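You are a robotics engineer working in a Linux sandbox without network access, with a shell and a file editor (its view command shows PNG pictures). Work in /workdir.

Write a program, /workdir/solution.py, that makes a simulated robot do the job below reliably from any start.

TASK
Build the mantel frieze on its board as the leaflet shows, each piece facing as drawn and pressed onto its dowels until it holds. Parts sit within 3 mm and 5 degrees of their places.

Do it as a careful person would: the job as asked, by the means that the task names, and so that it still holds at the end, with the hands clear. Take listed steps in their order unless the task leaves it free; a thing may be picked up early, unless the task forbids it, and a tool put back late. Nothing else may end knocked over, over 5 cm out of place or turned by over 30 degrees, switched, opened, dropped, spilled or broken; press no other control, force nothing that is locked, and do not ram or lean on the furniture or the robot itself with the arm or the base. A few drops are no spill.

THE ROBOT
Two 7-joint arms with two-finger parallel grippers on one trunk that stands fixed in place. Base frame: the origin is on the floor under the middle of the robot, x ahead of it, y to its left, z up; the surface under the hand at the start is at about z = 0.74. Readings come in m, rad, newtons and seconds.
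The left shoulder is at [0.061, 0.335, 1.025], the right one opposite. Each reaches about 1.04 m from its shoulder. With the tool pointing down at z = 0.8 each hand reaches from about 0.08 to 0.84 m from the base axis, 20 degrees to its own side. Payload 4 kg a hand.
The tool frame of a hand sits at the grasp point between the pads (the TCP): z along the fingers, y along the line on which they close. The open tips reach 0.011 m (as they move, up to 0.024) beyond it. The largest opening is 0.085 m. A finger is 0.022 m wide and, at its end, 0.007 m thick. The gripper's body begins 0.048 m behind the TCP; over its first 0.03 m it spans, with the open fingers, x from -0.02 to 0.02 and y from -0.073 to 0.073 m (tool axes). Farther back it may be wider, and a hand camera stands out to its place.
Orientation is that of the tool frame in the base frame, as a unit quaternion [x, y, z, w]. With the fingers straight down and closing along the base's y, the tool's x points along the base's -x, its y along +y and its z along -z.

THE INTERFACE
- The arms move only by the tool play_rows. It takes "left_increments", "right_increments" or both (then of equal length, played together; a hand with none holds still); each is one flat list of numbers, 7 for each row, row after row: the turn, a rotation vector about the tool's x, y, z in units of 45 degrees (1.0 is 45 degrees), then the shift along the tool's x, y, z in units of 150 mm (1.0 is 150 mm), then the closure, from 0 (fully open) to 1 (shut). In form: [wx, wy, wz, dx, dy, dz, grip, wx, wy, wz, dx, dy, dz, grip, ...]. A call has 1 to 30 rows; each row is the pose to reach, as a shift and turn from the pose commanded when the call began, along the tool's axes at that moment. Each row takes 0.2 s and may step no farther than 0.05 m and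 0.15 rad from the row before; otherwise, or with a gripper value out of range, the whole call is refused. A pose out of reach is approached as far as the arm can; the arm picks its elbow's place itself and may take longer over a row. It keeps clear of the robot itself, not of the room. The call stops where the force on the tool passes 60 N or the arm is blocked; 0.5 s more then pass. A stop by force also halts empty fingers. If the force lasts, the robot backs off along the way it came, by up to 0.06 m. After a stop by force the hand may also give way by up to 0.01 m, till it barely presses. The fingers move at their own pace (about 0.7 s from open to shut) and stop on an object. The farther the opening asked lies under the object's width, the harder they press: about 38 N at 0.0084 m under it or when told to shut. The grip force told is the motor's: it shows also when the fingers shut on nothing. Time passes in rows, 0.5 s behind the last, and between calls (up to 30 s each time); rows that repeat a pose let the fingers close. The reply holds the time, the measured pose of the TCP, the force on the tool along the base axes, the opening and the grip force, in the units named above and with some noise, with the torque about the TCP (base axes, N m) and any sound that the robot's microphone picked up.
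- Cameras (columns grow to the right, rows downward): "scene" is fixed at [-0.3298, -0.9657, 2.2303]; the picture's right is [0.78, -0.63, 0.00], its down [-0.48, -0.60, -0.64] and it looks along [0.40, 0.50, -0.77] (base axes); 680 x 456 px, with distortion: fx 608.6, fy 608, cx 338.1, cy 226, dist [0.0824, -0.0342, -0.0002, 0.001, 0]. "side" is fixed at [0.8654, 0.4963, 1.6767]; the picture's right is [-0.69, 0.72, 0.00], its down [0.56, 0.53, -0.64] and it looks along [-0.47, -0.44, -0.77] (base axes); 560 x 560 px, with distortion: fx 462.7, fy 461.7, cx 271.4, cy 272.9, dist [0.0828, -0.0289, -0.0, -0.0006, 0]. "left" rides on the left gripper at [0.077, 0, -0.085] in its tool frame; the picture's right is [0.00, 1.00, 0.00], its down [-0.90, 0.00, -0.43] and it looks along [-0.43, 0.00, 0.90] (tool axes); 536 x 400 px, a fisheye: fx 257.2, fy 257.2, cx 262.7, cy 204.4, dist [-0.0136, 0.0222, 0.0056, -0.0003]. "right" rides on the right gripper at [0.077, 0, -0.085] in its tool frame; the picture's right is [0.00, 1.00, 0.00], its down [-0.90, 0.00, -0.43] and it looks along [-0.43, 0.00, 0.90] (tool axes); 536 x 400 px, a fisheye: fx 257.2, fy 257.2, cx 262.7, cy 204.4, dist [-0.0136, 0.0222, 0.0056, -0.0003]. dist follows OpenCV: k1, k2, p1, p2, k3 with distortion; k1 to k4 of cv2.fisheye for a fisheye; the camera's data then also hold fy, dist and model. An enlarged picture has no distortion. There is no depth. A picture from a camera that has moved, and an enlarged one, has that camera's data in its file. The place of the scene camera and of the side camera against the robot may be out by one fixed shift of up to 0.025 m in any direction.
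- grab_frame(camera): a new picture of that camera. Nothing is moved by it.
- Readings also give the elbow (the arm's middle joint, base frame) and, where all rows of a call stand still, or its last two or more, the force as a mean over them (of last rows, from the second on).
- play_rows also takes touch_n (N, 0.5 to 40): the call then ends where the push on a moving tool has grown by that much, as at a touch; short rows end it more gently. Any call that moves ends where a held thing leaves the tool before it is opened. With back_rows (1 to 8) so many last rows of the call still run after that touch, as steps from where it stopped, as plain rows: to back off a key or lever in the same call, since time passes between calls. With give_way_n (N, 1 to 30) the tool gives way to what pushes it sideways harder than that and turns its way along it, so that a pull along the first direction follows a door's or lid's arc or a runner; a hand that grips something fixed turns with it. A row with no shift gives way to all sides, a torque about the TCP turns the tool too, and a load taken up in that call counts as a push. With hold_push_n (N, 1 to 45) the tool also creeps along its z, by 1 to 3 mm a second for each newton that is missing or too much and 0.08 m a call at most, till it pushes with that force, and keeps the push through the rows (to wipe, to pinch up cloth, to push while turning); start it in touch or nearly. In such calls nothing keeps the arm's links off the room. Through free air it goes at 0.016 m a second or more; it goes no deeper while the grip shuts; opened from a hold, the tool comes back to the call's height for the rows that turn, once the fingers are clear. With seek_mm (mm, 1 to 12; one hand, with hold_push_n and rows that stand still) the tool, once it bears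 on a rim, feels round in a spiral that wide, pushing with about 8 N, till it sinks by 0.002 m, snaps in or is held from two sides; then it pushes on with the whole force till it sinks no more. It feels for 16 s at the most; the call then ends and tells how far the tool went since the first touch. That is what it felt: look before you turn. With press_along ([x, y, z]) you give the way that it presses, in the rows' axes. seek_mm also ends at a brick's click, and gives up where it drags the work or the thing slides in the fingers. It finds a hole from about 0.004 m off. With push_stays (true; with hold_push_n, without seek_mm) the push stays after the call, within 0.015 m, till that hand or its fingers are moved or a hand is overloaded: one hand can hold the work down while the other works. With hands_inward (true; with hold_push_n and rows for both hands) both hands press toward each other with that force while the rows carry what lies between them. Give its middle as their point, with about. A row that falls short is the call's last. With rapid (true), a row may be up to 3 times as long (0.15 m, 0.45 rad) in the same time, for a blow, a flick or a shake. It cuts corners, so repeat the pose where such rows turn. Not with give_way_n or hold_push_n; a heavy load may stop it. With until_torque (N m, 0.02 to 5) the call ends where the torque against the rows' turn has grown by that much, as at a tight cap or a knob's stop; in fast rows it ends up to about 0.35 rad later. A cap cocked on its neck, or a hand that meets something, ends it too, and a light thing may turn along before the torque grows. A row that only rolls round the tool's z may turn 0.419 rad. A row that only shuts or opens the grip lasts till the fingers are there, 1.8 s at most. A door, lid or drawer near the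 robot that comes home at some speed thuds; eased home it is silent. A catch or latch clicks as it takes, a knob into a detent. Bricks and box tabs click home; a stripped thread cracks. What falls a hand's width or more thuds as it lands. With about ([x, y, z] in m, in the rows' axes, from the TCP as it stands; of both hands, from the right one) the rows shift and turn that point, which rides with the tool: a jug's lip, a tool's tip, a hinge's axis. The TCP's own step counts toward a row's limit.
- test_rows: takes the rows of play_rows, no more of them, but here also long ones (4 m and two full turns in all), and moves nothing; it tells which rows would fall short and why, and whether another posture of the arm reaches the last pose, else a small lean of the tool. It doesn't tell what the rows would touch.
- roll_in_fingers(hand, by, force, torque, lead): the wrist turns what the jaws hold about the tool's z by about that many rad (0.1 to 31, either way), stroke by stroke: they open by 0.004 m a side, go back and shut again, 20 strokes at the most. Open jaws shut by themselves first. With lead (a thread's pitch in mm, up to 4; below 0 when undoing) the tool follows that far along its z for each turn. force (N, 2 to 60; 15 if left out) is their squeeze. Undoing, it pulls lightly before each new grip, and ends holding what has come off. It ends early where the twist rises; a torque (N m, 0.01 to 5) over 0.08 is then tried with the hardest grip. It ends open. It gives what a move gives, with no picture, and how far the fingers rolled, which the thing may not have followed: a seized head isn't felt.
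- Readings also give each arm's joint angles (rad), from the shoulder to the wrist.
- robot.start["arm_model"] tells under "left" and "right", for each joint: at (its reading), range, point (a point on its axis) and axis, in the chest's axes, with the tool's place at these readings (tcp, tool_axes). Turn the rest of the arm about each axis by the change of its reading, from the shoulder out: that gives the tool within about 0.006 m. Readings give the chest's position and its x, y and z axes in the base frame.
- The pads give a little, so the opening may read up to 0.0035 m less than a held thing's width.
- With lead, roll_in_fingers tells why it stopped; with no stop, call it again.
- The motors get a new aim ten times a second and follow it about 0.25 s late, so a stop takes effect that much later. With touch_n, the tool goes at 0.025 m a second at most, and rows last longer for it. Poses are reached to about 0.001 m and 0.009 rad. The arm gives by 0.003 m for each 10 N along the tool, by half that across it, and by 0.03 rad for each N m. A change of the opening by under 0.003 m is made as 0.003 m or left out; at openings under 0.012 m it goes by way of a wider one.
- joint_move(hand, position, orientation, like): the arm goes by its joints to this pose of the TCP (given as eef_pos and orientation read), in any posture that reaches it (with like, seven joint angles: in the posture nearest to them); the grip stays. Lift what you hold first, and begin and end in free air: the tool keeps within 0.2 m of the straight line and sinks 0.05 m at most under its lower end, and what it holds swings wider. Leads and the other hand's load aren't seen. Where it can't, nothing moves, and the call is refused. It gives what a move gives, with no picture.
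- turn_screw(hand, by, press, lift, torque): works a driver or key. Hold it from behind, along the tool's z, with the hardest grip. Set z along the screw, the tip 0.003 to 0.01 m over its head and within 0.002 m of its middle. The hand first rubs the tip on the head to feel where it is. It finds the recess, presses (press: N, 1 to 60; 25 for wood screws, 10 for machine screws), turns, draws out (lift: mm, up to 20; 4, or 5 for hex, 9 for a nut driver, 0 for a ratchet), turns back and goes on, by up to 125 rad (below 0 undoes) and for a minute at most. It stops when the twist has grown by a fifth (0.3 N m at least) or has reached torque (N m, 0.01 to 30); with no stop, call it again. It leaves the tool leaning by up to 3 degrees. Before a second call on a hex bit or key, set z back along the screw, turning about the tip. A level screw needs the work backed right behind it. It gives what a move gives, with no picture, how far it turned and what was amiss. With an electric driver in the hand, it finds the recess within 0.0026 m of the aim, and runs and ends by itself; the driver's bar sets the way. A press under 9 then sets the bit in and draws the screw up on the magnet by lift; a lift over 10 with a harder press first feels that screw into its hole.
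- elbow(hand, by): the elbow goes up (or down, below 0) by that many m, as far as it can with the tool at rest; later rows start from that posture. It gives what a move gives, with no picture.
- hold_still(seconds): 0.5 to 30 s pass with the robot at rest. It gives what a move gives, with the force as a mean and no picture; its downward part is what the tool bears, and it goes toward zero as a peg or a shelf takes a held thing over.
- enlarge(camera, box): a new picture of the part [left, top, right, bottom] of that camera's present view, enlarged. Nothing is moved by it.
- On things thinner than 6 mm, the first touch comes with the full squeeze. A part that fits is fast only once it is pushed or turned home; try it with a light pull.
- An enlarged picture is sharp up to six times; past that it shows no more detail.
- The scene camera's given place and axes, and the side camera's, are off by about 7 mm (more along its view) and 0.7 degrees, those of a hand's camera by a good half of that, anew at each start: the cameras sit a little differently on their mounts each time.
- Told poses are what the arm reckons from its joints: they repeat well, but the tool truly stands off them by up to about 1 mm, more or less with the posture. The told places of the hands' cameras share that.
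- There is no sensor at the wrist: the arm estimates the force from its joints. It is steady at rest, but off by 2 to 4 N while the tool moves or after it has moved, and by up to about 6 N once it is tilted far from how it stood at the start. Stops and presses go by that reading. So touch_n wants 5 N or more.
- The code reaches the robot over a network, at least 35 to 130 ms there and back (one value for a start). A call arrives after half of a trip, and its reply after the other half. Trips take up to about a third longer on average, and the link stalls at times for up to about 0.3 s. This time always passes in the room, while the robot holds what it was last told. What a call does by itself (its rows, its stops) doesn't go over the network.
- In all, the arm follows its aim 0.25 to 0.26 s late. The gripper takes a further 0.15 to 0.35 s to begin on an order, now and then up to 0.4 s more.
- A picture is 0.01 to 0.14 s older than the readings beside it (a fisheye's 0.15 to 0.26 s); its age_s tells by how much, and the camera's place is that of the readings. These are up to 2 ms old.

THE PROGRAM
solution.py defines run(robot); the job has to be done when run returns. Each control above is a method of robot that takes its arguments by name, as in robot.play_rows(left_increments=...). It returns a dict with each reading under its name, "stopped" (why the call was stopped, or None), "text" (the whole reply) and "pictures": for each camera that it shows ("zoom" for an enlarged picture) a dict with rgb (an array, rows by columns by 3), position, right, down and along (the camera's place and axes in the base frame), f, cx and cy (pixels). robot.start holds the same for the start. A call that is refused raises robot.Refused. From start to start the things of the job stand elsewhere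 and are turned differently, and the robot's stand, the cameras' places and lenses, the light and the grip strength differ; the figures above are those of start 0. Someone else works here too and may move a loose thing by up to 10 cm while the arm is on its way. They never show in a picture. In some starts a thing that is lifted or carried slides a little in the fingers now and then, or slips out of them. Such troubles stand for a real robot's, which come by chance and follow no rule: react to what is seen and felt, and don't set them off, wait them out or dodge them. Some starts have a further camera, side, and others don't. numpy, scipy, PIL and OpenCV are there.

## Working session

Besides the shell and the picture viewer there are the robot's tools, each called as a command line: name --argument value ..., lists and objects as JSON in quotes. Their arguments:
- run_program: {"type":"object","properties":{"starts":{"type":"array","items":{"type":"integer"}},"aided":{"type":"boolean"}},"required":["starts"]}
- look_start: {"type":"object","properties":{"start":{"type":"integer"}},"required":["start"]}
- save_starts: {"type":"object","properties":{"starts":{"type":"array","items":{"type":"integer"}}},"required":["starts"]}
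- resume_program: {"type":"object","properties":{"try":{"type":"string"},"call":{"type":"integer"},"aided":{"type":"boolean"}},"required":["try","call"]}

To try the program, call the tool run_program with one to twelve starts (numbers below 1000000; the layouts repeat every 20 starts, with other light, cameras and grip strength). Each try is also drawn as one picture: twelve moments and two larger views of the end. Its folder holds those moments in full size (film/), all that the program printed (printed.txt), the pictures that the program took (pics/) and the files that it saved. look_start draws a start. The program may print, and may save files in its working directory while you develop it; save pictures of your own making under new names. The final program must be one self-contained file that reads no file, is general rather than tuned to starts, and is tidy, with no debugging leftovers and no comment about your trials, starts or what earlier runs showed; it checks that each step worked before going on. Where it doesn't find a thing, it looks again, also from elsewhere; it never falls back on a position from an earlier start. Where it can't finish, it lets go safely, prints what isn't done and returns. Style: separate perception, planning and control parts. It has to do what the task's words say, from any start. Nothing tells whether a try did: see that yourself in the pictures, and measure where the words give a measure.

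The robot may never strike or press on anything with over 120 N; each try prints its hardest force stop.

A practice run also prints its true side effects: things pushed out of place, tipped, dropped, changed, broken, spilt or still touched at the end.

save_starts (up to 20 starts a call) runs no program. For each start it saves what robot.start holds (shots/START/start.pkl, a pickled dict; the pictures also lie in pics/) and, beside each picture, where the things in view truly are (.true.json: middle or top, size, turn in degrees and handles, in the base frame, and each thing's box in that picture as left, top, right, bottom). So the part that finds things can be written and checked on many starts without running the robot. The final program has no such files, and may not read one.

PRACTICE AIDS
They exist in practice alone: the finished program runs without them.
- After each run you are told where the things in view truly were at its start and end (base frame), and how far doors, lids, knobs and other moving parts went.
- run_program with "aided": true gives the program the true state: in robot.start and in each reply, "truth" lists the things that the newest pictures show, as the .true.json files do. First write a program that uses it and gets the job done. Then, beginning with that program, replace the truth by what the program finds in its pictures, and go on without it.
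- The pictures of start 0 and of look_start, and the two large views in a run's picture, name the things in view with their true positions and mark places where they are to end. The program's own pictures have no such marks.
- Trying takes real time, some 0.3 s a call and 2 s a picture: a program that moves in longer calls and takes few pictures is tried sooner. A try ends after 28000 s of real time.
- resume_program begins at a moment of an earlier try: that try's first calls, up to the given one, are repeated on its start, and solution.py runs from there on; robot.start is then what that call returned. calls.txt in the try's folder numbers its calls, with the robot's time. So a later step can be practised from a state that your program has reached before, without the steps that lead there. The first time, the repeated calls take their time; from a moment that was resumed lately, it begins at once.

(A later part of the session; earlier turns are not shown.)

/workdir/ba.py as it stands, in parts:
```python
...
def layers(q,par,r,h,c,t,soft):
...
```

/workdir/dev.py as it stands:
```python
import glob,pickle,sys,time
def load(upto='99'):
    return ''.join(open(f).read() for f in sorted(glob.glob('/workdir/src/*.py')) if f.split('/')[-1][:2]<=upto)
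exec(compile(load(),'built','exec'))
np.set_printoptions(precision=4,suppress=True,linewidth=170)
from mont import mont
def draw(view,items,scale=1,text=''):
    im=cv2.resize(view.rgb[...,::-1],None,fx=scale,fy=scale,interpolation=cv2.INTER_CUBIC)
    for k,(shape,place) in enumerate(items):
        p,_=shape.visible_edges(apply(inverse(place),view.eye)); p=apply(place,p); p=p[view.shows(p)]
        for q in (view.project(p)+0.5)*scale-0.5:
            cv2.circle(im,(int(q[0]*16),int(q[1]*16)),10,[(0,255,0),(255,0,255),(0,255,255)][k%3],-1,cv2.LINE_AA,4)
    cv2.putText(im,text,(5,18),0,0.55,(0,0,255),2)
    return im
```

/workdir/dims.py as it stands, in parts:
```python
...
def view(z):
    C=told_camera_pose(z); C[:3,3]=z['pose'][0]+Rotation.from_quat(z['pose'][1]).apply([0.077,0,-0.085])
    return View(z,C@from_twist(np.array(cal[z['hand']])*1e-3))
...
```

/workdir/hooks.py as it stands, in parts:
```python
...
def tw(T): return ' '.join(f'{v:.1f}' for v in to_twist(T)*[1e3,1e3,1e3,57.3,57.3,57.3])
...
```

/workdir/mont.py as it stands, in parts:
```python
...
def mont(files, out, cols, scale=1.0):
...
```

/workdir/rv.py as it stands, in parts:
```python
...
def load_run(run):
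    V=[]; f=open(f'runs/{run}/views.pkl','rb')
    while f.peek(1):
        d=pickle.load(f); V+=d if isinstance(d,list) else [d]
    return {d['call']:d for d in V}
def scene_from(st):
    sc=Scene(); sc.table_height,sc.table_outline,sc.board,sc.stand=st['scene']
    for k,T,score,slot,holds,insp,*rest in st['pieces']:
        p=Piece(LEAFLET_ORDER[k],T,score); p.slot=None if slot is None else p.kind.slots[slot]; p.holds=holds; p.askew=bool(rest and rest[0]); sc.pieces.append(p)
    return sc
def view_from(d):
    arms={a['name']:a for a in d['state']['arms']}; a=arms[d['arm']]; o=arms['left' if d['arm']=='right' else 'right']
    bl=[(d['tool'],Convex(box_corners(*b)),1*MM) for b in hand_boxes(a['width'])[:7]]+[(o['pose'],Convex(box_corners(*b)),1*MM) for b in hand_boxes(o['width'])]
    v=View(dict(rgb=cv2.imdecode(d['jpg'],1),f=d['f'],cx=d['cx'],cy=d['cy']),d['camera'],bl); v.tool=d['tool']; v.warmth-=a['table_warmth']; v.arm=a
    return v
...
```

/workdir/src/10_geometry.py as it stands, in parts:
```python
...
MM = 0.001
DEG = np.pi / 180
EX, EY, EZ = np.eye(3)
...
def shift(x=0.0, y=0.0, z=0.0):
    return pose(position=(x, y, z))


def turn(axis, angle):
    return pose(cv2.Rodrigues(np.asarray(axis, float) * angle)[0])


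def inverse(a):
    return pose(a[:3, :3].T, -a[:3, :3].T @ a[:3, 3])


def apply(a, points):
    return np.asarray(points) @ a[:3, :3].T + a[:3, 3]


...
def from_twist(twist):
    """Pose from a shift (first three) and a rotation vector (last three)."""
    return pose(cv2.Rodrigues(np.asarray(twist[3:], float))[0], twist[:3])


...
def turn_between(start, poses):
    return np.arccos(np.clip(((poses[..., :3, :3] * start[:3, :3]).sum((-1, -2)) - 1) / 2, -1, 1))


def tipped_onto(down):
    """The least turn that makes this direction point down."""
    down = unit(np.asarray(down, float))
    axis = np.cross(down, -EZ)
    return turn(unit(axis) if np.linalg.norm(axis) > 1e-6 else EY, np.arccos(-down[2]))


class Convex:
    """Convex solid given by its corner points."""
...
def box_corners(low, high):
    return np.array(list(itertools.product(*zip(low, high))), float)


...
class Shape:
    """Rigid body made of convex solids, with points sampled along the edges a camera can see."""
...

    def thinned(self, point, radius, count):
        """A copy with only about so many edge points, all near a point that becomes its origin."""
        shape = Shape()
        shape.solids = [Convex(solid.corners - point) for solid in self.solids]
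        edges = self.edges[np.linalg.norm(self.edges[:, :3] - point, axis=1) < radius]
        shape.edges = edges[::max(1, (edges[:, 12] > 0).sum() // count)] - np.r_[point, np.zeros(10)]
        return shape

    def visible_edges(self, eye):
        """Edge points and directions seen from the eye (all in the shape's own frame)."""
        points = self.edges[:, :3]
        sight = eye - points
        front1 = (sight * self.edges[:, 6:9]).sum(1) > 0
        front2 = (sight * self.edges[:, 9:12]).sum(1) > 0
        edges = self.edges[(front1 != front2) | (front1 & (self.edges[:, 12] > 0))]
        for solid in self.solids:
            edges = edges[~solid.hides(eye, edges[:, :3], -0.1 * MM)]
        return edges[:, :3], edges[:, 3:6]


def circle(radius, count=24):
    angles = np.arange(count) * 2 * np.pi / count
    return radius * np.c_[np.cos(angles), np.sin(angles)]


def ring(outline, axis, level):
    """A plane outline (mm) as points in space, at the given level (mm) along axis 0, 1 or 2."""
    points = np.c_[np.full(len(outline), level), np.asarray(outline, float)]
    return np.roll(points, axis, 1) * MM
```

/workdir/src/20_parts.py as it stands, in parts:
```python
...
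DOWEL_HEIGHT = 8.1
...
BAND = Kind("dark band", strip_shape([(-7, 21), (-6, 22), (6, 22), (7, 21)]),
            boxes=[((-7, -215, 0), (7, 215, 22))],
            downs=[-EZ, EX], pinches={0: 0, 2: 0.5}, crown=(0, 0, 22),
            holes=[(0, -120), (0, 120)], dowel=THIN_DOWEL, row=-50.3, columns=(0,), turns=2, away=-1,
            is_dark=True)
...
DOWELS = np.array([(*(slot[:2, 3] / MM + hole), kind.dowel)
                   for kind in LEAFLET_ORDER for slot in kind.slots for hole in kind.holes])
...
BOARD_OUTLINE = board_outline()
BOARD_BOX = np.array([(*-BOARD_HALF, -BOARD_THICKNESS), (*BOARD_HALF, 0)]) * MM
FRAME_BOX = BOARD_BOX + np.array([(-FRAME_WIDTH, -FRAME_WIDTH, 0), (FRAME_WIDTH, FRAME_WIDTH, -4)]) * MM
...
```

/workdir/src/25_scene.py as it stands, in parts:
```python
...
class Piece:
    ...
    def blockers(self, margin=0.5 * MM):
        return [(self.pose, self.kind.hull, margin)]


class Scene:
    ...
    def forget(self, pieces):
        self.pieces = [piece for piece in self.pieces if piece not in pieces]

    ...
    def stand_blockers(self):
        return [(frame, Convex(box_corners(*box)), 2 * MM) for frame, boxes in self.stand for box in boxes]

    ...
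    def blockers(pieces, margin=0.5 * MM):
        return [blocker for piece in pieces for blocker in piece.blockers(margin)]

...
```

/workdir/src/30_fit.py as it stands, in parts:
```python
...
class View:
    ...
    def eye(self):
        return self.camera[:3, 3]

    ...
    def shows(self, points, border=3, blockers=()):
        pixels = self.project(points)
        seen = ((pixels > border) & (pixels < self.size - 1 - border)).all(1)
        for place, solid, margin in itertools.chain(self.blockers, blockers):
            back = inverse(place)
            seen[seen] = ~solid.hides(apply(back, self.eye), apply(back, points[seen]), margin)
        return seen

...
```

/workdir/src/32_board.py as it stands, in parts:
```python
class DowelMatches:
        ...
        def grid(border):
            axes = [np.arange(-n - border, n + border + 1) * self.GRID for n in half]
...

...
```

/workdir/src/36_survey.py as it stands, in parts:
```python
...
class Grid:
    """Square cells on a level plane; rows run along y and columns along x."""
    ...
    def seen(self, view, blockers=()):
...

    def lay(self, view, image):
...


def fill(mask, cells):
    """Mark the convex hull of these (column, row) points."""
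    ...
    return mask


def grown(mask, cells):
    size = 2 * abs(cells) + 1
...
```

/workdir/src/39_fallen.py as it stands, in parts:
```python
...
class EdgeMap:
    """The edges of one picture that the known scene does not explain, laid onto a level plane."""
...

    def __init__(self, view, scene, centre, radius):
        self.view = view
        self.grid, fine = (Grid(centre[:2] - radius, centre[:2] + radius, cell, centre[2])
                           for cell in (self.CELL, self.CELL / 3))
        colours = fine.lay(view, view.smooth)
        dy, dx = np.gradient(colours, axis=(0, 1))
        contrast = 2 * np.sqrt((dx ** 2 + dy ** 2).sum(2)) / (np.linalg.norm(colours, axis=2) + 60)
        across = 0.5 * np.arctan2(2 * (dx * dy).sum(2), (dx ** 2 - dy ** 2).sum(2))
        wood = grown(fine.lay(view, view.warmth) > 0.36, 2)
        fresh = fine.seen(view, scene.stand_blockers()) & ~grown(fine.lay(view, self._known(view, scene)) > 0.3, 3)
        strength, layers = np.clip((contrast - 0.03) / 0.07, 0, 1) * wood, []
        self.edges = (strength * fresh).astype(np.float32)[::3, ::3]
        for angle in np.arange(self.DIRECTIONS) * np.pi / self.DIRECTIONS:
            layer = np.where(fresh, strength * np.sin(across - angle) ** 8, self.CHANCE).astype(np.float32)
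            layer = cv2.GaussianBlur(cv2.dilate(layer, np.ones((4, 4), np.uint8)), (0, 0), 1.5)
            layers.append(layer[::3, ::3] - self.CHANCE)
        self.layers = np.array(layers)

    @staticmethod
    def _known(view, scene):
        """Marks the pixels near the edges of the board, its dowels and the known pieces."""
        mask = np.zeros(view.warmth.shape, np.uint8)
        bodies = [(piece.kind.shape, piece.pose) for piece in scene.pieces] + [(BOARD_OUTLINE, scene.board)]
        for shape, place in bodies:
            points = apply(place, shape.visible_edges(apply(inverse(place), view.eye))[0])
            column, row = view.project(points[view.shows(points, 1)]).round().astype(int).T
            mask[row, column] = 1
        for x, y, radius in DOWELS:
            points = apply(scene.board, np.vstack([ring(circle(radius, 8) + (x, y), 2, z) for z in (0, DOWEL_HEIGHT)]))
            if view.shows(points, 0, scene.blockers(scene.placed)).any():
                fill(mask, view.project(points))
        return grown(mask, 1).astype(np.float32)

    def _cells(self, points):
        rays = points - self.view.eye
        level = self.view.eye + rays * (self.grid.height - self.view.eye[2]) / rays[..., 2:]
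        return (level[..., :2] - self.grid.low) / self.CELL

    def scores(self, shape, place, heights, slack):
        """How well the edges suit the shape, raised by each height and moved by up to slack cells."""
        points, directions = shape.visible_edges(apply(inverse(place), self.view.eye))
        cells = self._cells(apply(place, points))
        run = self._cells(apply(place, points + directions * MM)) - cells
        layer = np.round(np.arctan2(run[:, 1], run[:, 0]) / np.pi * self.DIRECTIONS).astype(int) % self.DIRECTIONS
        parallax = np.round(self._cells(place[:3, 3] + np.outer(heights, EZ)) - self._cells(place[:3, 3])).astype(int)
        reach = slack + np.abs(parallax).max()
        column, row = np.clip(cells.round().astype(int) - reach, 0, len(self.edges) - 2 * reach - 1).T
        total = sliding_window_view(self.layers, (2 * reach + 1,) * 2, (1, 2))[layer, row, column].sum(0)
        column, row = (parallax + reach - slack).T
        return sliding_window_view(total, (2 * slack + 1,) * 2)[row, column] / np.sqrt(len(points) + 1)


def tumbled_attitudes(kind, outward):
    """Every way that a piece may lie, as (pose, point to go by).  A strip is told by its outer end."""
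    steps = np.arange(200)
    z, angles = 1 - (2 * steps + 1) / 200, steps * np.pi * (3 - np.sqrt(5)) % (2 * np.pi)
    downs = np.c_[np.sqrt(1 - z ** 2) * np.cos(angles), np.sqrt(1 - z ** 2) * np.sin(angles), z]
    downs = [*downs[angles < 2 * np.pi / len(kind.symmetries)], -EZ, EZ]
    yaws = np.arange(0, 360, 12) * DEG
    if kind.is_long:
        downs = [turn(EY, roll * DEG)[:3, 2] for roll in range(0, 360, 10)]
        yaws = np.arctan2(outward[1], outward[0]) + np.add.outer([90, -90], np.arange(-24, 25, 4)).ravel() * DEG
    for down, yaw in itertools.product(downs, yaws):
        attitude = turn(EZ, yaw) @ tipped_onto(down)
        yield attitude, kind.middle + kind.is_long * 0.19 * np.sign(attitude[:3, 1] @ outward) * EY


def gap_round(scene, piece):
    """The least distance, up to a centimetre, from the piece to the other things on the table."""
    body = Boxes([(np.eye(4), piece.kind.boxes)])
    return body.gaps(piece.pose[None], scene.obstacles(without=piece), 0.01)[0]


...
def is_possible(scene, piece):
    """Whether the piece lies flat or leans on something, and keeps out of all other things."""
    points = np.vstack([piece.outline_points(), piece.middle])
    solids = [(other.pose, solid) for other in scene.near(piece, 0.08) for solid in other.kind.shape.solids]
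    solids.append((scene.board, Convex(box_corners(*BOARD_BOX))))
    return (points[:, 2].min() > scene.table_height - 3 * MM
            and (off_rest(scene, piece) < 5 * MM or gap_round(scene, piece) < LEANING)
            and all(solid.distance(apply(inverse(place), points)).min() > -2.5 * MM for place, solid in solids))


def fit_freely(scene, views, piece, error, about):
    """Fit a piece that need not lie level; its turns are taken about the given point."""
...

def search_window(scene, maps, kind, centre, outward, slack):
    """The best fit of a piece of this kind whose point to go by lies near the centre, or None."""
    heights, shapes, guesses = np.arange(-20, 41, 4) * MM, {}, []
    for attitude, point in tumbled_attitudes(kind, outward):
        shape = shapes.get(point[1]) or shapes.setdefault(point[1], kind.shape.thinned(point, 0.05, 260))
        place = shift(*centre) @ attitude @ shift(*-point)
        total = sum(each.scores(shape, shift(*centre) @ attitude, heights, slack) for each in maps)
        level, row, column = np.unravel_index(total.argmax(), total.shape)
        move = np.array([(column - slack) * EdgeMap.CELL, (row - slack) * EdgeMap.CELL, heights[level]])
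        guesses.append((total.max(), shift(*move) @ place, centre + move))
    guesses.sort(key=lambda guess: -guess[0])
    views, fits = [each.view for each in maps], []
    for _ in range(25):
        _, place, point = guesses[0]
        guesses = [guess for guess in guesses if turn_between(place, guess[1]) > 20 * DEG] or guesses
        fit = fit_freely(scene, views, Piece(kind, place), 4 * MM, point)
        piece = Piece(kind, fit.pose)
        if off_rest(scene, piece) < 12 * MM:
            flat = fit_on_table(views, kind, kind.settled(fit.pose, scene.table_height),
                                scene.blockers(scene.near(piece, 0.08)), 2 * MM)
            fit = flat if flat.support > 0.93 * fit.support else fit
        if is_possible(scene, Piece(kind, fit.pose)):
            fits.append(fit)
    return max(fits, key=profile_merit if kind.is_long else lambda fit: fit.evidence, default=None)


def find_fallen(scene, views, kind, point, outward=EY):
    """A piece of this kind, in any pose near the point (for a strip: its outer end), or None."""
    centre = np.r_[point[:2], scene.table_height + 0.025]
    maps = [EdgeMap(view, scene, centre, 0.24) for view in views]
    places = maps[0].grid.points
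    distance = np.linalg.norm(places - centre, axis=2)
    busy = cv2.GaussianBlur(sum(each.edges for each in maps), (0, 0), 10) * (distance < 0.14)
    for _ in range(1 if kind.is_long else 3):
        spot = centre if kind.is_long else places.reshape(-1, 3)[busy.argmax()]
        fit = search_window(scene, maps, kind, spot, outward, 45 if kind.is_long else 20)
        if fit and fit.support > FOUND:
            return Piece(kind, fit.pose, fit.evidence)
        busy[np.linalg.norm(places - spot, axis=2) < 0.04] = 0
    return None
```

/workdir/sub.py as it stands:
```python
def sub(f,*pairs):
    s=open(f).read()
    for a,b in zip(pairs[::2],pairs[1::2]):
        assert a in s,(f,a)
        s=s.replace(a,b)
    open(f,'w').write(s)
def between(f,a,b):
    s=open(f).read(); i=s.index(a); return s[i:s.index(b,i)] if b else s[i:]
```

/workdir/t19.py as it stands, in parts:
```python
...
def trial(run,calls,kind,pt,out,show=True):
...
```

View /workdir/v/a.png

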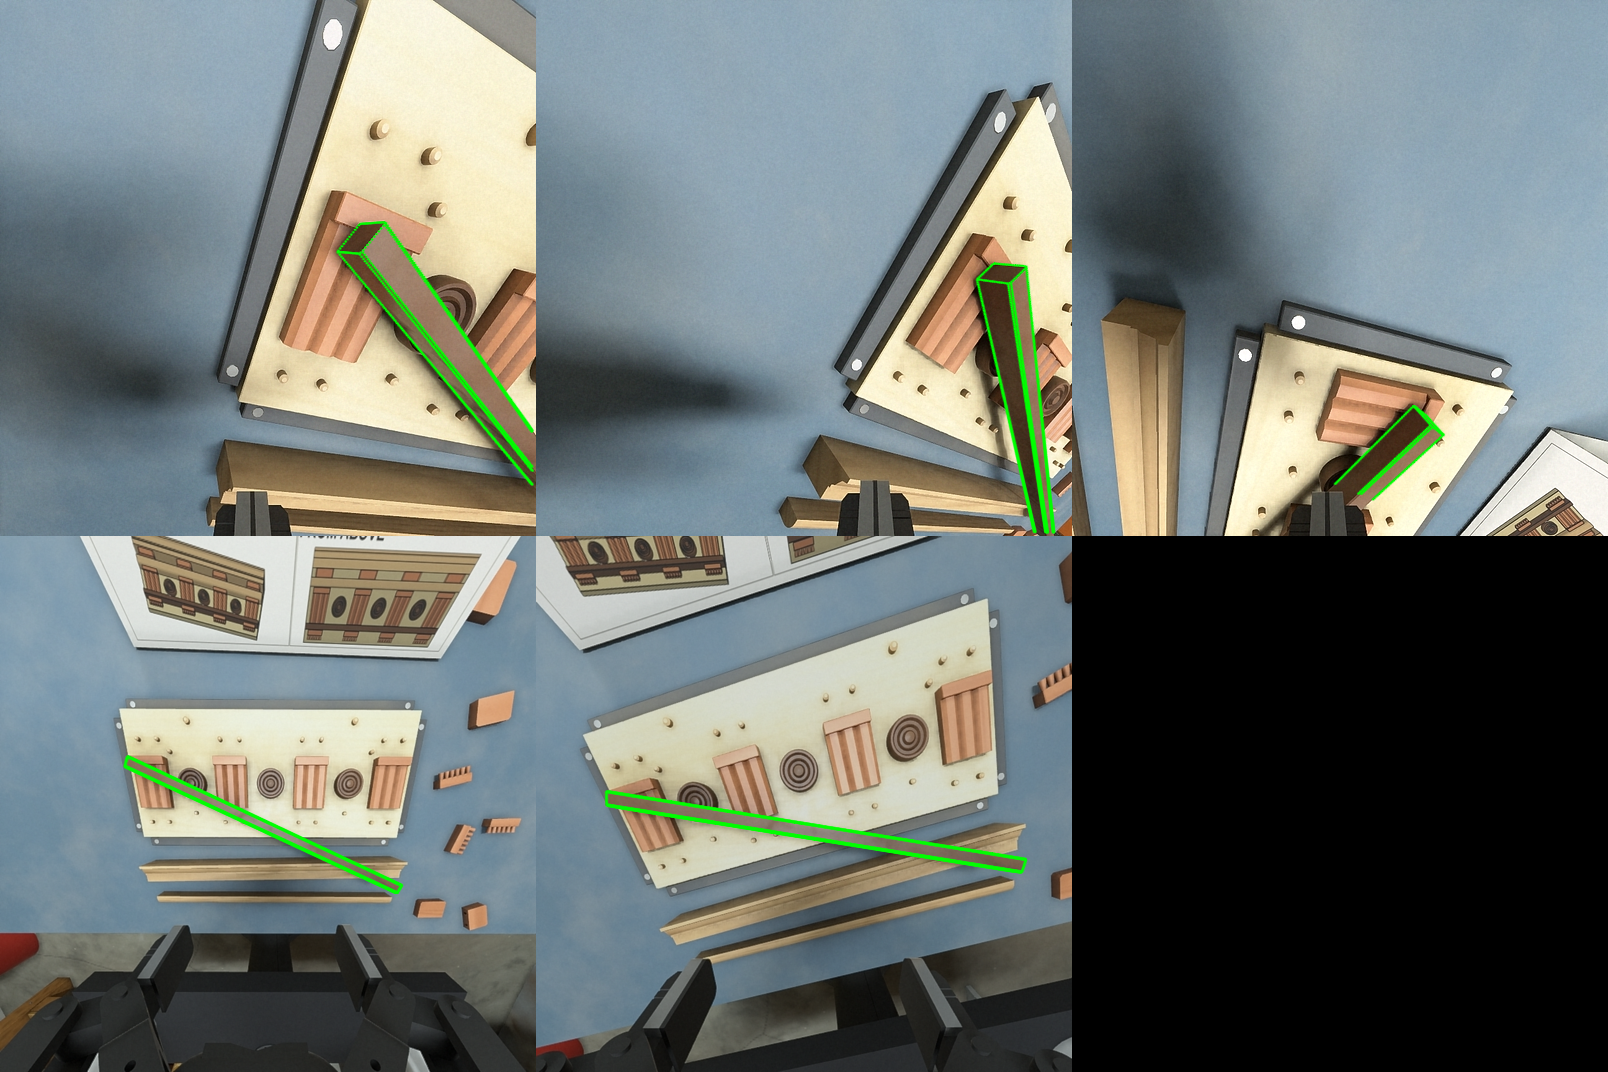

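```bash
cd /workdir; cat > ed1.py <<'EOF'
from sub import *
f='src/39_fallen.py'
sub(f,
between(f,'def tumbled_attitudes','def gap_round'),
'''def tumbled_attitudes(kind, outward):
    """Every way that a piece may lie, in groups that differ only a little in yaw."""
    if kind.is_long:
        downs = [turn(EY, roll * DEG)[:3, 2] for roll in range(0, 360, 10)]
        ways = (90, -90)[:3 - len(kind.symmetries)]
        groups = np.arctan2(outward[1], outward[0]) + np.add.outer(ways, np.arange(-36, 37, 3)) * DEG
    else:
        steps = np.arange(200)
        z, angles = 1 - (2 * steps + 1) / 200, steps * np.pi * (3 - np.sqrt(5)) % (2 * np.pi)
        downs = np.c_[np.sqrt(1 - z ** 2) * np.cos(angles), np.sqrt(1 - z ** 2) * np.sin(angles), z]
        downs = [*downs[angles < 2 * np.pi / len(kind.symmetries)], -EZ, EZ]
        groups = np.arange(0, 360, 12).reshape(-1, 2) * DEG
    return [[turn(EZ, yaw) @ tipped_onto(down) for yaw in yaws] for down in downs for yaws in groups]


''',
between(f,'def search_window','        fit = fit_freely(scene, views'),
'''def likely_poses(maps, kind, centre, outward, slack):
    """Poses that suit the edges near the centre, the best first, each with the point that was laid there:
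    the middle of a small piece, or the outer end of a strip."""
    heights, guesses = np.arange(-20, 41, 4) * MM, []
    points = {end: kind.middle + kind.is_long * 0.19 * end * EY for end in (1, -1)}
    shapes = {end: kind.shape.thinned(point, 0.07, 260) for end, point in points.items()}
    for group in tumbled_attitudes(kind, outward):
        end = 1 if group[0][:3, 1] @ outward > 0 else -1
        totals = np.array([sum(each.scores(shapes[end], shift(*centre) @ attitude, heights, slack) for each in maps)
                           for attitude in group])
        best, level, row, column = np.unravel_index(totals.argmax(), totals.shape)
        point = centre + ((column - slack) * EdgeMap.CELL, (row - slack) * EdgeMap.CELL, heights[level])
        guesses.append((totals.max(), shift(*point) @ group[best] @ shift(*-points[end]), point))
    return [guess[1:] for guess in sorted(guesses, key=lambda guess: -guess[0])]


def search_window(scene, maps, kind, centre, outward):
    """The best fit of a piece of this kind near the centre, or None."""
    slack, count, spacing = (45, 50, 5 * DEG) if kind.is_long else (20, 25, 20 * DEG)
    guesses = likely_poses(maps, kind, centre, outward, slack)
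    views, fits = [each.view for each in maps], []
    for _ in range(min(count, len(guesses))):
        place, point = guesses[0]
        guesses = [guess for guess in guesses if turn_between(place, guess[0]) > spacing] or guesses
''',
', outward, 45 if kind.is_long else 20)',', outward)',
'''    solids.append((scene.board, Convex(box_corners(*BOARD_BOX))))''',
'''    solids += [(scene.board, Convex(box_corners(*box))) for box in (BOARD_BOX, FRAME_BOX)]''')
EOF
python3 ed1.py; python3 t19.py; python3 t15.py | grep -v np.f
```

```text
[326, 328, 331] 548.3 -7.8 793.5 -147.9 31.6 77.1 13s
    0.57 0.53 533.0 -0.8 793.7 154.5 -31.6 60.3 from 536.0 -1.1 784.1 151.2 -32.1 70.5 False
    0.55 0.53 533.0 -0.8 793.4 154.2 -31.6 61.0 from 535.0 -0.7 782.5 143.2 -30.4 82.7 False
    0.52 0.47 552.3 -10.5 762.5 -88.6 17.7 132.3 from 552.1 -10.5 771.1 -103.0 21.9 122.7 False
    0.50 0.52 545.1 -6.6 797.1 175.1 -36.3 -6.1 from 551.7 -7.6 791.8 -174.6 32.4 15.3 False
    0.50 0.49 536.0 -3.1 783.2 103.5 -19.4 121.7 from 541.3 -6.0 775.1 104.7 -19.4 124.7 False
    0.46 0.39 555.6 -12.2 787.5 -134.7 30.7 96.0 from 561.5 -12.3 778.9 -126.3 23.4 106.0 False
[506, 508, 510] 378.5 65.8 739.1 0.1 -0.1 0.2
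[519, 521, 524] 377.7 65.8 739.0 0.1 0.2 0.1
[533, 535, 538] 378.1 65.8 739.7 0.0 0.0 0.1
[547, 549, 552] 378.1 65.9 739.5 0.1 -0.0 0.2
[571, 573, 575] 378.1 67.2 739.4 0.1 -0.1 -0.0
```

```bash
cd /workdir; cat > t20.py <<'EOF'
from t16 import *
R=load_run('024_start14'); calls=[326,328,331]; V=[view_from(R[c]) for c in calls]; sc=scene_from(R[331]['state']); sc.forget([p for p in sc.loose if p.kind is BAND])
T=from_twist(np.array([535.0,-2.2,785.4,-1.4,6.2,-24.2])/[1e3,1e3,1e3,57.3,57.3,57.3]); print(apply(T,(0,.19,.011)))
c=np.array([0.558,0.214,sc.table_height+.025]); maps=[EdgeMap(v,sc,c,0.24) for v in V]
G=likely_poses(maps,BAND,c,EY,45)
for P,pt in G: 
    if abs(P[2,2])>0.9: print(tw(P),pt)
mont([cv2.resize(cv2.cvtColor((255*(m.layers.max(0)+.2)).clip(0,255).astype(np.uint8),cv2.COLOR_GRAY2BGR),(536,536)) for m in maps],'v/a.png',3,1)
EOF
python3 t20.py
```

```text
[0.6137 0.1711 0.7876]
527.7 -27.1 742.6 -27.1 5.8 153.9 [0.6015 0.148  0.753 ]
523.2 -30.1 766.1 -13.9 2.6 158.5 [0.5895 0.148  0.777 ]
516.5 -24.8 734.1 13.6 -2.9 155.5 [0.5955 0.148  0.745 ]
519.9 -27.9 770.0 -0.0 0.0 159.0 [0.588  0.1495 0.781 ]
511.8 -25.5 734.6 27.1 -5.8 153.9 [0.5925 0.1465 0.745 ]
519.6 -28.7 787.8 174.6 -32.4 15.3 [0.5895 0.148  0.777 ]
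520.8 -25.5 759.3 169.5 -36.0 29.9 [0.6015 0.1465 0.749 ]
518.4 -30.9 792.0 -177.0 32.8 0.0 [0.5865 0.1465 0.781 ]
535.1 -0.5 791.3 -168.1 40.3 29.6 [0.618  0.1705 0.781 ]
551.7 -7.6 791.8 -174.6 32.4 15.3 [0.618  0.1705 0.781 ]
```

View /workdir/v/a.png

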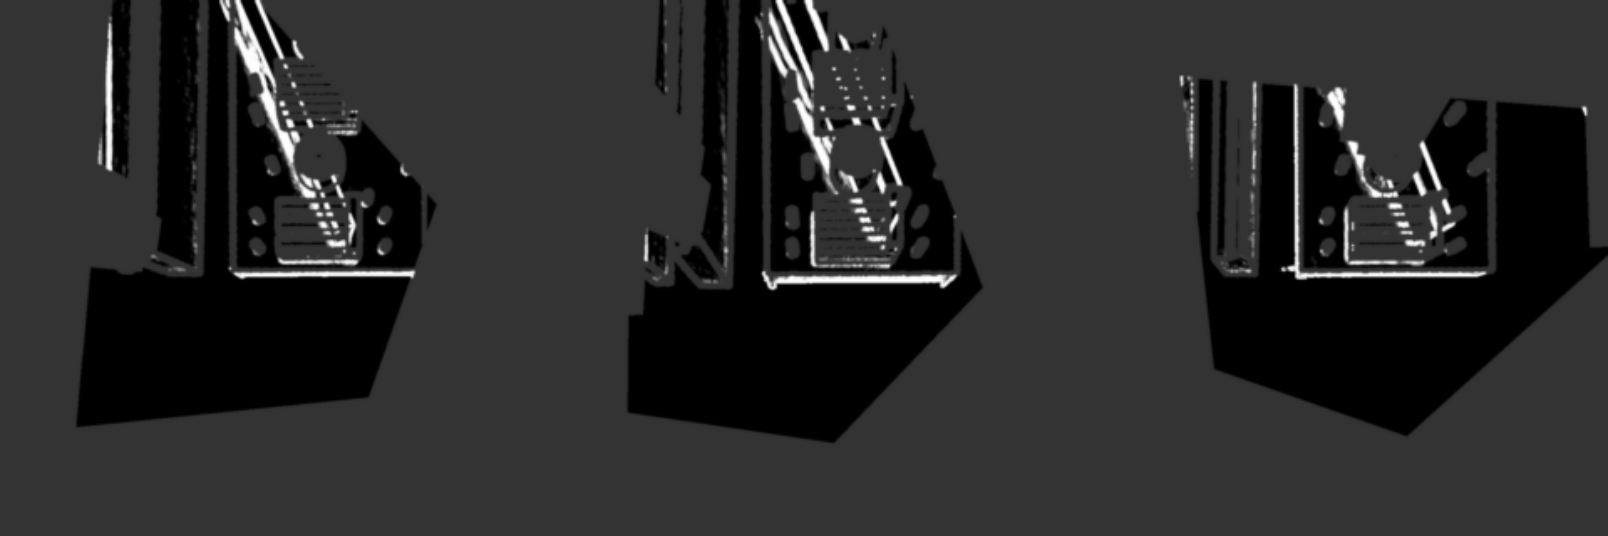

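```bash
cd /workdir; cat > ed1.py <<'EOF'
from sub import *
f='src/39_fallen.py'
sub(f,
between(f,'    def __init__(self, view, scene, centre','        parallax = '),
'''    def __init__(self, view, scene, centre, radius):
        self.view = view
        self.grid, fine = (Grid(centre[:2] - radius, centre[:2] + radius, cell, centre[2])
                           for cell in (self.CELL, self.CELL / 3))
        colours = fine.lay(view, view.smooth)
        dy, dx = np.gradient(colours, axis=(0, 1))
        contrast = 2 * np.sqrt((dx ** 2 + dy ** 2).sum(2)) / (np.linalg.norm(colours, axis=2) + 60)
        along = 0.5 * np.arctan2(2 * (dx * dy).sum(2), (dx ** 2 - dy ** 2).sum(2)) + np.pi / 2
        wood = grown(fine.lay(view, view.warmth) > 0.36, 2)
        unclear = self._known(scene, fine.shape) | ~fine.seen(view, scene.stand_blockers())
        fresh = wood & ~np.take_along_axis(unclear, self._layer(along)[None], 0)[0]
        strength, layers = (np.clip((contrast - 0.03) / 0.07, 0, 1) * fresh).astype(np.float32), []
        self.edges = strength[::3, ::3]
        for angle, mask in zip(np.arange(self.DIRECTIONS) * np.pi / self.DIRECTIONS, unclear):
            layer = np.where(mask, self.CHANCE, strength * np.cos(along - angle) ** 8).astype(np.float32)
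            layer = cv2.GaussianBlur(cv2.dilate(layer, np.ones((4, 4), np.uint8)), (0, 0), 1.5)
            layers.append(layer[::3, ::3] - self.CHANCE)
        self.layers = np.array(layers)

    def _known(self, scene, size):
        """For each direction, the fine cells near such an edge of the board, a dowel or a known piece."""
        known = np.zeros((self.DIRECTIONS, *size), np.uint8)
        bodies = ([(piece.kind.shape, piece.pose) for piece in scene.pieces]
                  + [(BOARD_OUTLINE, scene.board @ shift(z=level)) for level in (0, FRAME_BOX[1, 2])])
        for shape, place in bodies:
            cells, angles = self._trace(shape, place)
            column, row = np.clip((3 * cells).round().astype(int), 0, min(size) - 1).T
            for error in (-9 * DEG, 9 * DEG):
                known[self._layer(angles + error), row, column] = 1
        dowels = np.zeros(size, np.uint8)
        for x, y, radius in DOWELS:
            points = apply(scene.board, np.vstack([ring(circle(radius, 8) + (x, y), 2, z) for z in (0, DOWEL_HEIGHT)]))
            if self.view.shows(points, 0, scene.blockers(scene.placed)).any():
                fill(dowels, 3 * self._cells(points))
        return np.array([grown(layer | dowels, 4) for layer in known])

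    def _cells(self, points):
        rays = points - self.view.eye
        level = self.view.eye + rays * (self.grid.height - self.view.eye[2]) / rays[..., 2:]
        return (level[..., :2] - self.grid.low) / self.CELL

    def _layer(self, angles):
        return np.round(angles / np.pi * self.DIRECTIONS).astype(int) % self.DIRECTIONS

    def _trace(self, shape, place):
        """The cells that the shape's visible edges fall on, and their directions there."""
        points, directions = shape.visible_edges(apply(inverse(place), self.view.eye))
        cells = self._cells(apply(place, points))
        run = self._cells(apply(place, points + directions * MM)) - cells
        return cells, np.arctan2(run[:, 1], run[:, 0])

    def scores(self, shape, place, heights, slack):
        """How well the edges suit the shape, raised by each height and moved by up to slack cells."""
        cells, angles = self._trace(shape, place)
''',
'(1, 2))[layer, row, column].sum(0)','(1, 2))[self._layer(angles), row, column].sum(0)',
'np.sqrt(len(points) + 1)','np.sqrt(len(cells) + 1)')
EOF
python3 ed1.py; python3 t20.py; python3 t19.py
```

```text
[0.6137 0.1711 0.7876]
530.7 -24.1 738.6 -27.1 5.8 153.9 [0.6045 0.151  0.749 ]
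524.5 -27.9 742.1 -13.6 2.9 155.5 [0.6    0.1465 0.753 ]
542.0 -12.8 762.1 13.6 -2.9 155.5 [0.621 0.16  0.773]
549.4 -10.0 766.6 27.7 -5.1 156.8 [0.621 0.166 0.777]
519.7 -27.1 746.0 -0.0 0.0 156.0 [0.597  0.1465 0.757 ]
556.4 -12.7 787.3 -170.9 31.7 30.1 [0.621 0.166 0.777]
544.0 -17.4 779.8 -173.4 36.9 15.2 [0.6195 0.157  0.769 ]
523.8 -21.0 759.3 169.5 -36.0 29.9 [0.6045 0.151  0.749 ]
519.6 -28.7 787.8 174.6 -32.4 15.3 [0.5895 0.148  0.777 ]
554.4 -11.4 780.0 -177.0 32.8 0.0 [0.6225 0.166  0.769 ]
[326, 328, 331] 530.5 0.1 795.4 133.1 -26.8 93.7 13s
    0.56 0.53 533.0 -0.8 793.6 154.4 -31.6 60.6 from 536.0 -2.6 784.1 151.2 -32.1 70.5 False
    0.52 0.52 534.8 -2.7 785.4 107.8 -20.3 117.2 from 542.8 -7.5 771.1 104.7 -19.4 124.7 False
    0.50 0.47 552.4 -10.3 762.5 -88.8 17.3 132.1 from 550.2 -10.3 769.2 -91.3 19.4 130.4 False
    0.47 0.48 552.2 -10.6 788.9 -167.3 35.5 39.8 from 556.4 -12.7 787.3 -170.9 31.7 30.1 False
    0.47 0.46 530.5 0.1 795.4 133.1 -26.8 93.7 from 535.0 -0.7 786.5 143.2 -30.4 82.7 True
    0.47 0.39 555.6 -12.4 787.9 -137.1 31.2 93.2 from 561.5 -13.8 778.9 -126.3 23.4 106.0 False
```

View /workdir/v/a.png

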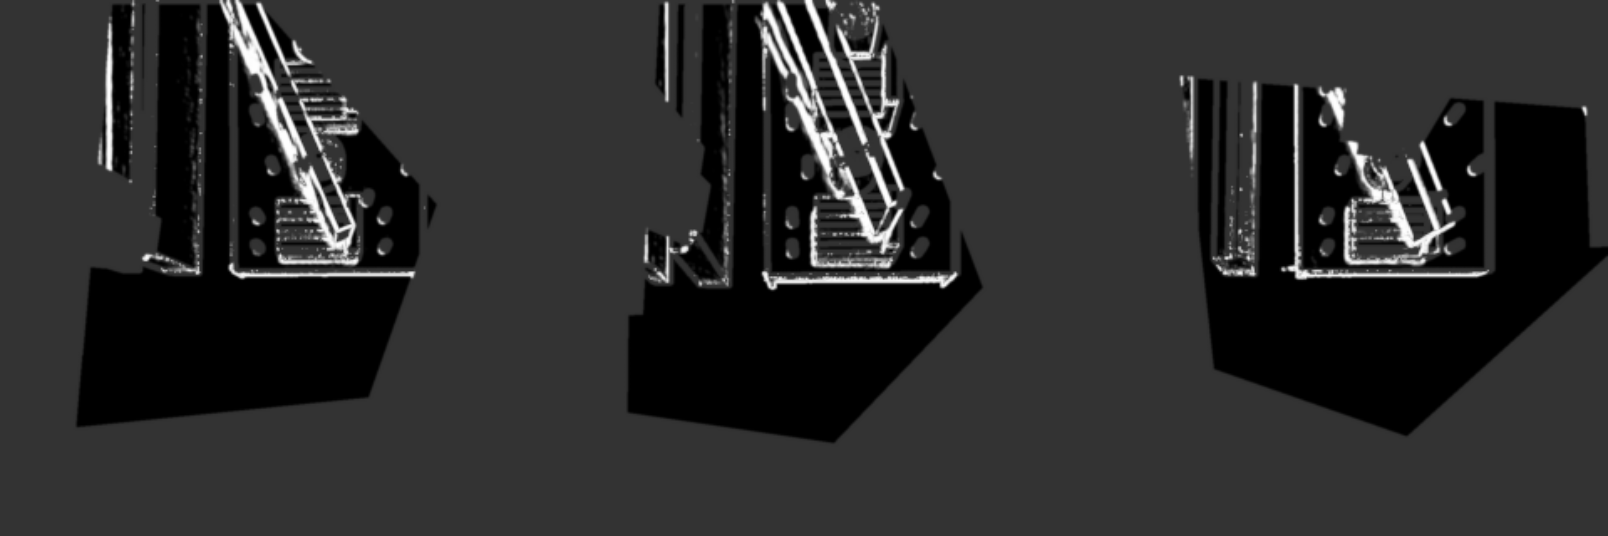

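```bash
cd /workdir; cat > ed1.py <<'EOF'
from sub import *
f='src/10_geometry.py'
sub(f,between(f,'    def thinned','    def visible_edges'),
'''    def thinned(self, point, radius, count):
        """A copy with only about so many edge points, all near a point that becomes its origin."""
        shape = Shape()
        shape.solids = [Convex(solid.corners - point) for solid in self.solids]
        edges = self.edges[np.linalg.norm(self.edges[:, :3] - point, axis=1) < radius]
        lengthwise = (np.abs(edges[:, 4]) > 0.99) & (np.ptp(self.corners[:, 1]) > 4 * radius)
        edges = edges[~lengthwise | (np.arange(len(edges)) % THIN == 0)]       # a strip is best told by its end
        shape.edges = edges[::max(1, (edges[:, 12] > 0).sum() // count)] - np.r_[point, np.zeros(10)]
        return shape

''')
EOF
python3 ed1.py; cat > t21.py <<'EOF'
from t19 import *
for dev.THIN in (3,6,10):
    trial('024_start14',[326,328,331],BAND,(0.558,0.214,.74),(0,1,0))
EOF
python3 t21.py
```

```text
[326, 328, 331] 541.1 -4.2 777.2 63.0 -11.8 146.6 13s
    0.57 0.53 533.0 -0.8 793.5 154.3 -31.6 60.8 from 535.0 -2.2 782.5 143.2 -30.4 82.7 False
    0.56 0.53 533.0 -0.8 793.6 154.4 -31.6 60.6 from 536.0 -2.6 784.1 151.2 -32.1 70.5 False
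    0.54 0.50 543.3 -7.0 776.8 2.7 3.1 155.8 from 549.6 -6.2 770.1 13.9 -2.6 158.5 False
    0.54 0.37 547.2 -8.5 794.4 -157.0 37.7 61.7 from 551.4 -9.5 788.1 -151.2 32.1 70.5 False
    0.53 0.42 541.3 -3.5 792.4 -174.7 35.2 1.4 from 537.5 -2.3 791.8 173.4 -36.9 15.2 False
    0.52 0.52 534.8 -2.7 785.4 107.8 -20.3 117.2 from 542.8 -7.5 771.1 104.7 -19.4 124.7 False
[326, 328, 331] None 12s
    0.57 0.56 537.4 -2.2 806.6 171.4 -40.3 -8.7 from 544.0 -5.4 791.8 -173.4 36.9 15.2 False
    0.57 0.53 533.0 -0.8 793.5 154.3 -31.6 60.8 from 535.0 -2.2 782.5 143.2 -30.4 82.7 False
    0.56 0.53 548.0 -7.8 794.3 -149.2 33.9 77.4 from 551.4 -8.0 788.1 -151.2 32.1 70.5 False
    0.56 0.53 533.0 -0.8 793.6 154.4 -31.6 60.6 from 536.0 -2.6 784.1 151.2 -32.1 70.5 False
    0.54 0.50 543.3 -7.0 776.8 2.7 3.1 155.8 from 549.6 -6.2 770.1 13.9 -2.6 158.5 False
    0.53 0.56 535.8 -3.5 782.9 100.8 -18.7 122.6 from 542.6 -5.9 777.0 115.8 -21.5 115.8 False
[326, 328, 331] 537.6 -2.0 806.3 174.4 -37.4 -10.3 11s
    0.88 0.82 537.6 -2.0 806.3 174.4 -37.4 -10.3 from 545.1 -4.7 791.8 174.6 -32.4 15.3 True
    0.58 0.27 537.6 -3.8 780.1 -87.0 22.6 129.9 from 539.5 -3.5 777.2 -89.8 21.5 128.2 False
    0.57 0.56 537.4 -2.2 806.6 171.4 -40.3 -8.7 from 544.0 -5.4 791.8 -173.4 36.9 15.2 False
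    0.57 0.53 533.0 -0.8 793.5 154.3 -31.6 60.8 from 535.0 -2.2 782.5 143.2 -30.4 82.7 False
    0.56 0.53 533.0 -0.8 793.6 154.4 -31.6 60.6 from 536.0 -2.6 784.1 151.2 -32.1 70.5 False
    0.54 0.50 543.3 -7.0 776.8 2.7 3.1 155.8 from 549.6 -6.2 770.1 13.9 -2.6 158.5 False
```

```bash
cd /workdir; cat > ed1.py <<'EOF'
from sub import *
f='src/39_fallen.py'
sub(f,'''        along = 0.5 * np''','''        contrast = cv2.morphologyEx(contrast, cv2.MORPH_TOPHAT, np.ones((TOP, TOP), np.uint8))     # shadows are soft
        along = 0.5 * np''')
EOF
python3 ed1.py; cat > t21.py <<'EOF'
from t19 import *
for dev.TOP,dev.THIN in ((5,3),(5,10),(7,6)):
    V,sc,p=trial('024_start14',[326,328,331],BAND,(0.558,0.214,.74),(0,1,0))
c=np.array([0.558,0.214,sc.table_height+.025]); maps=[EdgeMap(v,sc,c,0.24) for v in V]
T=from_twist(np.array([535.0,-2.2,785.4,-1.4,6.2,-24.2])/[1e3,1e3,1e3,57.3,57.3,57.3])
ims=[]
for m in maps:
    im=cv2.resize(cv2.cvtColor((255*(m.layers.max(0)+.2)).clip(0,255).astype(np.uint8),cv2.COLOR_GRAY2BGR),None,fx=4,fy=4)
    for q in m._trace(BAND.shape,T)[0]: cv2.circle(im,tuple(((q+.5)*4).astype(int).tolist()),1,(0,0,255),-1)
    ims.append(im[200:750,480:1000])
mont(ims,'v/a.png',3,1)
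EOF
python3 t21.py
```

```text
[326, 328, 331] 537.2 -1.3 806.7 174.8 -36.8 -7.8 13s
    0.65 0.63 537.2 -1.3 806.7 174.8 -36.8 -7.8 from 534.5 2.2 803.8 173.4 -36.9 15.2 True
    0.57 0.56 537.4 -2.2 806.6 171.4 -40.3 -8.7 from 544.0 -5.4 791.8 -173.4 36.9 15.2 False
    0.57 0.53 533.0 -0.8 793.5 154.3 -31.6 60.8 from 535.0 -2.2 782.5 143.2 -30.4 82.7 False
    0.56 0.53 533.0 -0.8 793.6 154.4 -31.6 60.6 from 536.0 -2.6 784.1 151.2 -32.1 70.5 False
    0.54 0.37 547.2 -8.5 794.4 -157.0 37.7 61.7 from 551.4 -9.5 788.1 -151.2 32.1 70.5 False
    0.52 0.52 534.8 -2.7 785.4 107.8 -20.3 117.2 from 542.8 -7.5 771.1 104.7 -19.4 124.7 False
[326, 328, 331] None 11s
    0.61 0.64 534.9 -2.2 785.6 8.2 3.0 154.9 from 540.5 -3.8 770.1 13.6 -2.9 155.5 False
    0.57 0.56 537.4 -2.2 806.6 171.4 -40.3 -8.7 from 544.0 -5.4 791.8 -173.4 36.9 15.2 False
    0.55 0.37 548.1 -9.0 795.7 -148.4 37.9 77.5 from 552.4 -9.9 786.5 -143.2 30.4 82.7 False
    0.54 0.37 547.2 -8.5 794.4 -157.0 37.7 61.7 from 551.4 -9.5 788.1 -151.2 32.1 70.5 False
    0.53 0.42 541.3 -3.5 792.4 -174.7 35.2 1.4 from 537.5 -2.3 791.8 173.4 -36.9 15.2 False
    0.52 0.57 535.8 -3.5 782.9 100.8 -18.7 122.6 from 541.1 -5.9 777.0 115.8 -21.5 115.8 False
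[326, 328, 331] 537.8 -2.2 806.1 174.5 -37.4 -11.0 12s
    0.88 0.81 537.8 -2.2 806.1 174.5 -37.4 -11.0 from 546.6 -6.2 791.8 174.6 -32.4 15.3 True
    0.66 0.54 543.2 -4.9 776.1 8.0 -1.4 158.1 from 548.1 -6.2 770.1 13.9 -2.6 158.5 True
    0.57 0.53 533.0 -0.8 793.5 154.3 -31.6 60.8 from 535.0 -2.2 782.5 143.2 -30.4 82.7 False
    0.56 0.53 533.0 -0.8 793.6 154.4 -31.6 60.6 from 536.0 -2.6 784.1 151.2 -32.1 70.5 False
    0.54 0.37 547.2 -8.5 794.4 -157.0 37.7 61.7 from 551.4 -9.5 788.1 -151.2 32.1 70.5 False
    0.53 0.36 559.1 -9.5 761.1 -51.2 5.6 152.1 from 557.8 -11.4 773.9 -67.8 12.6 145.5 False
```

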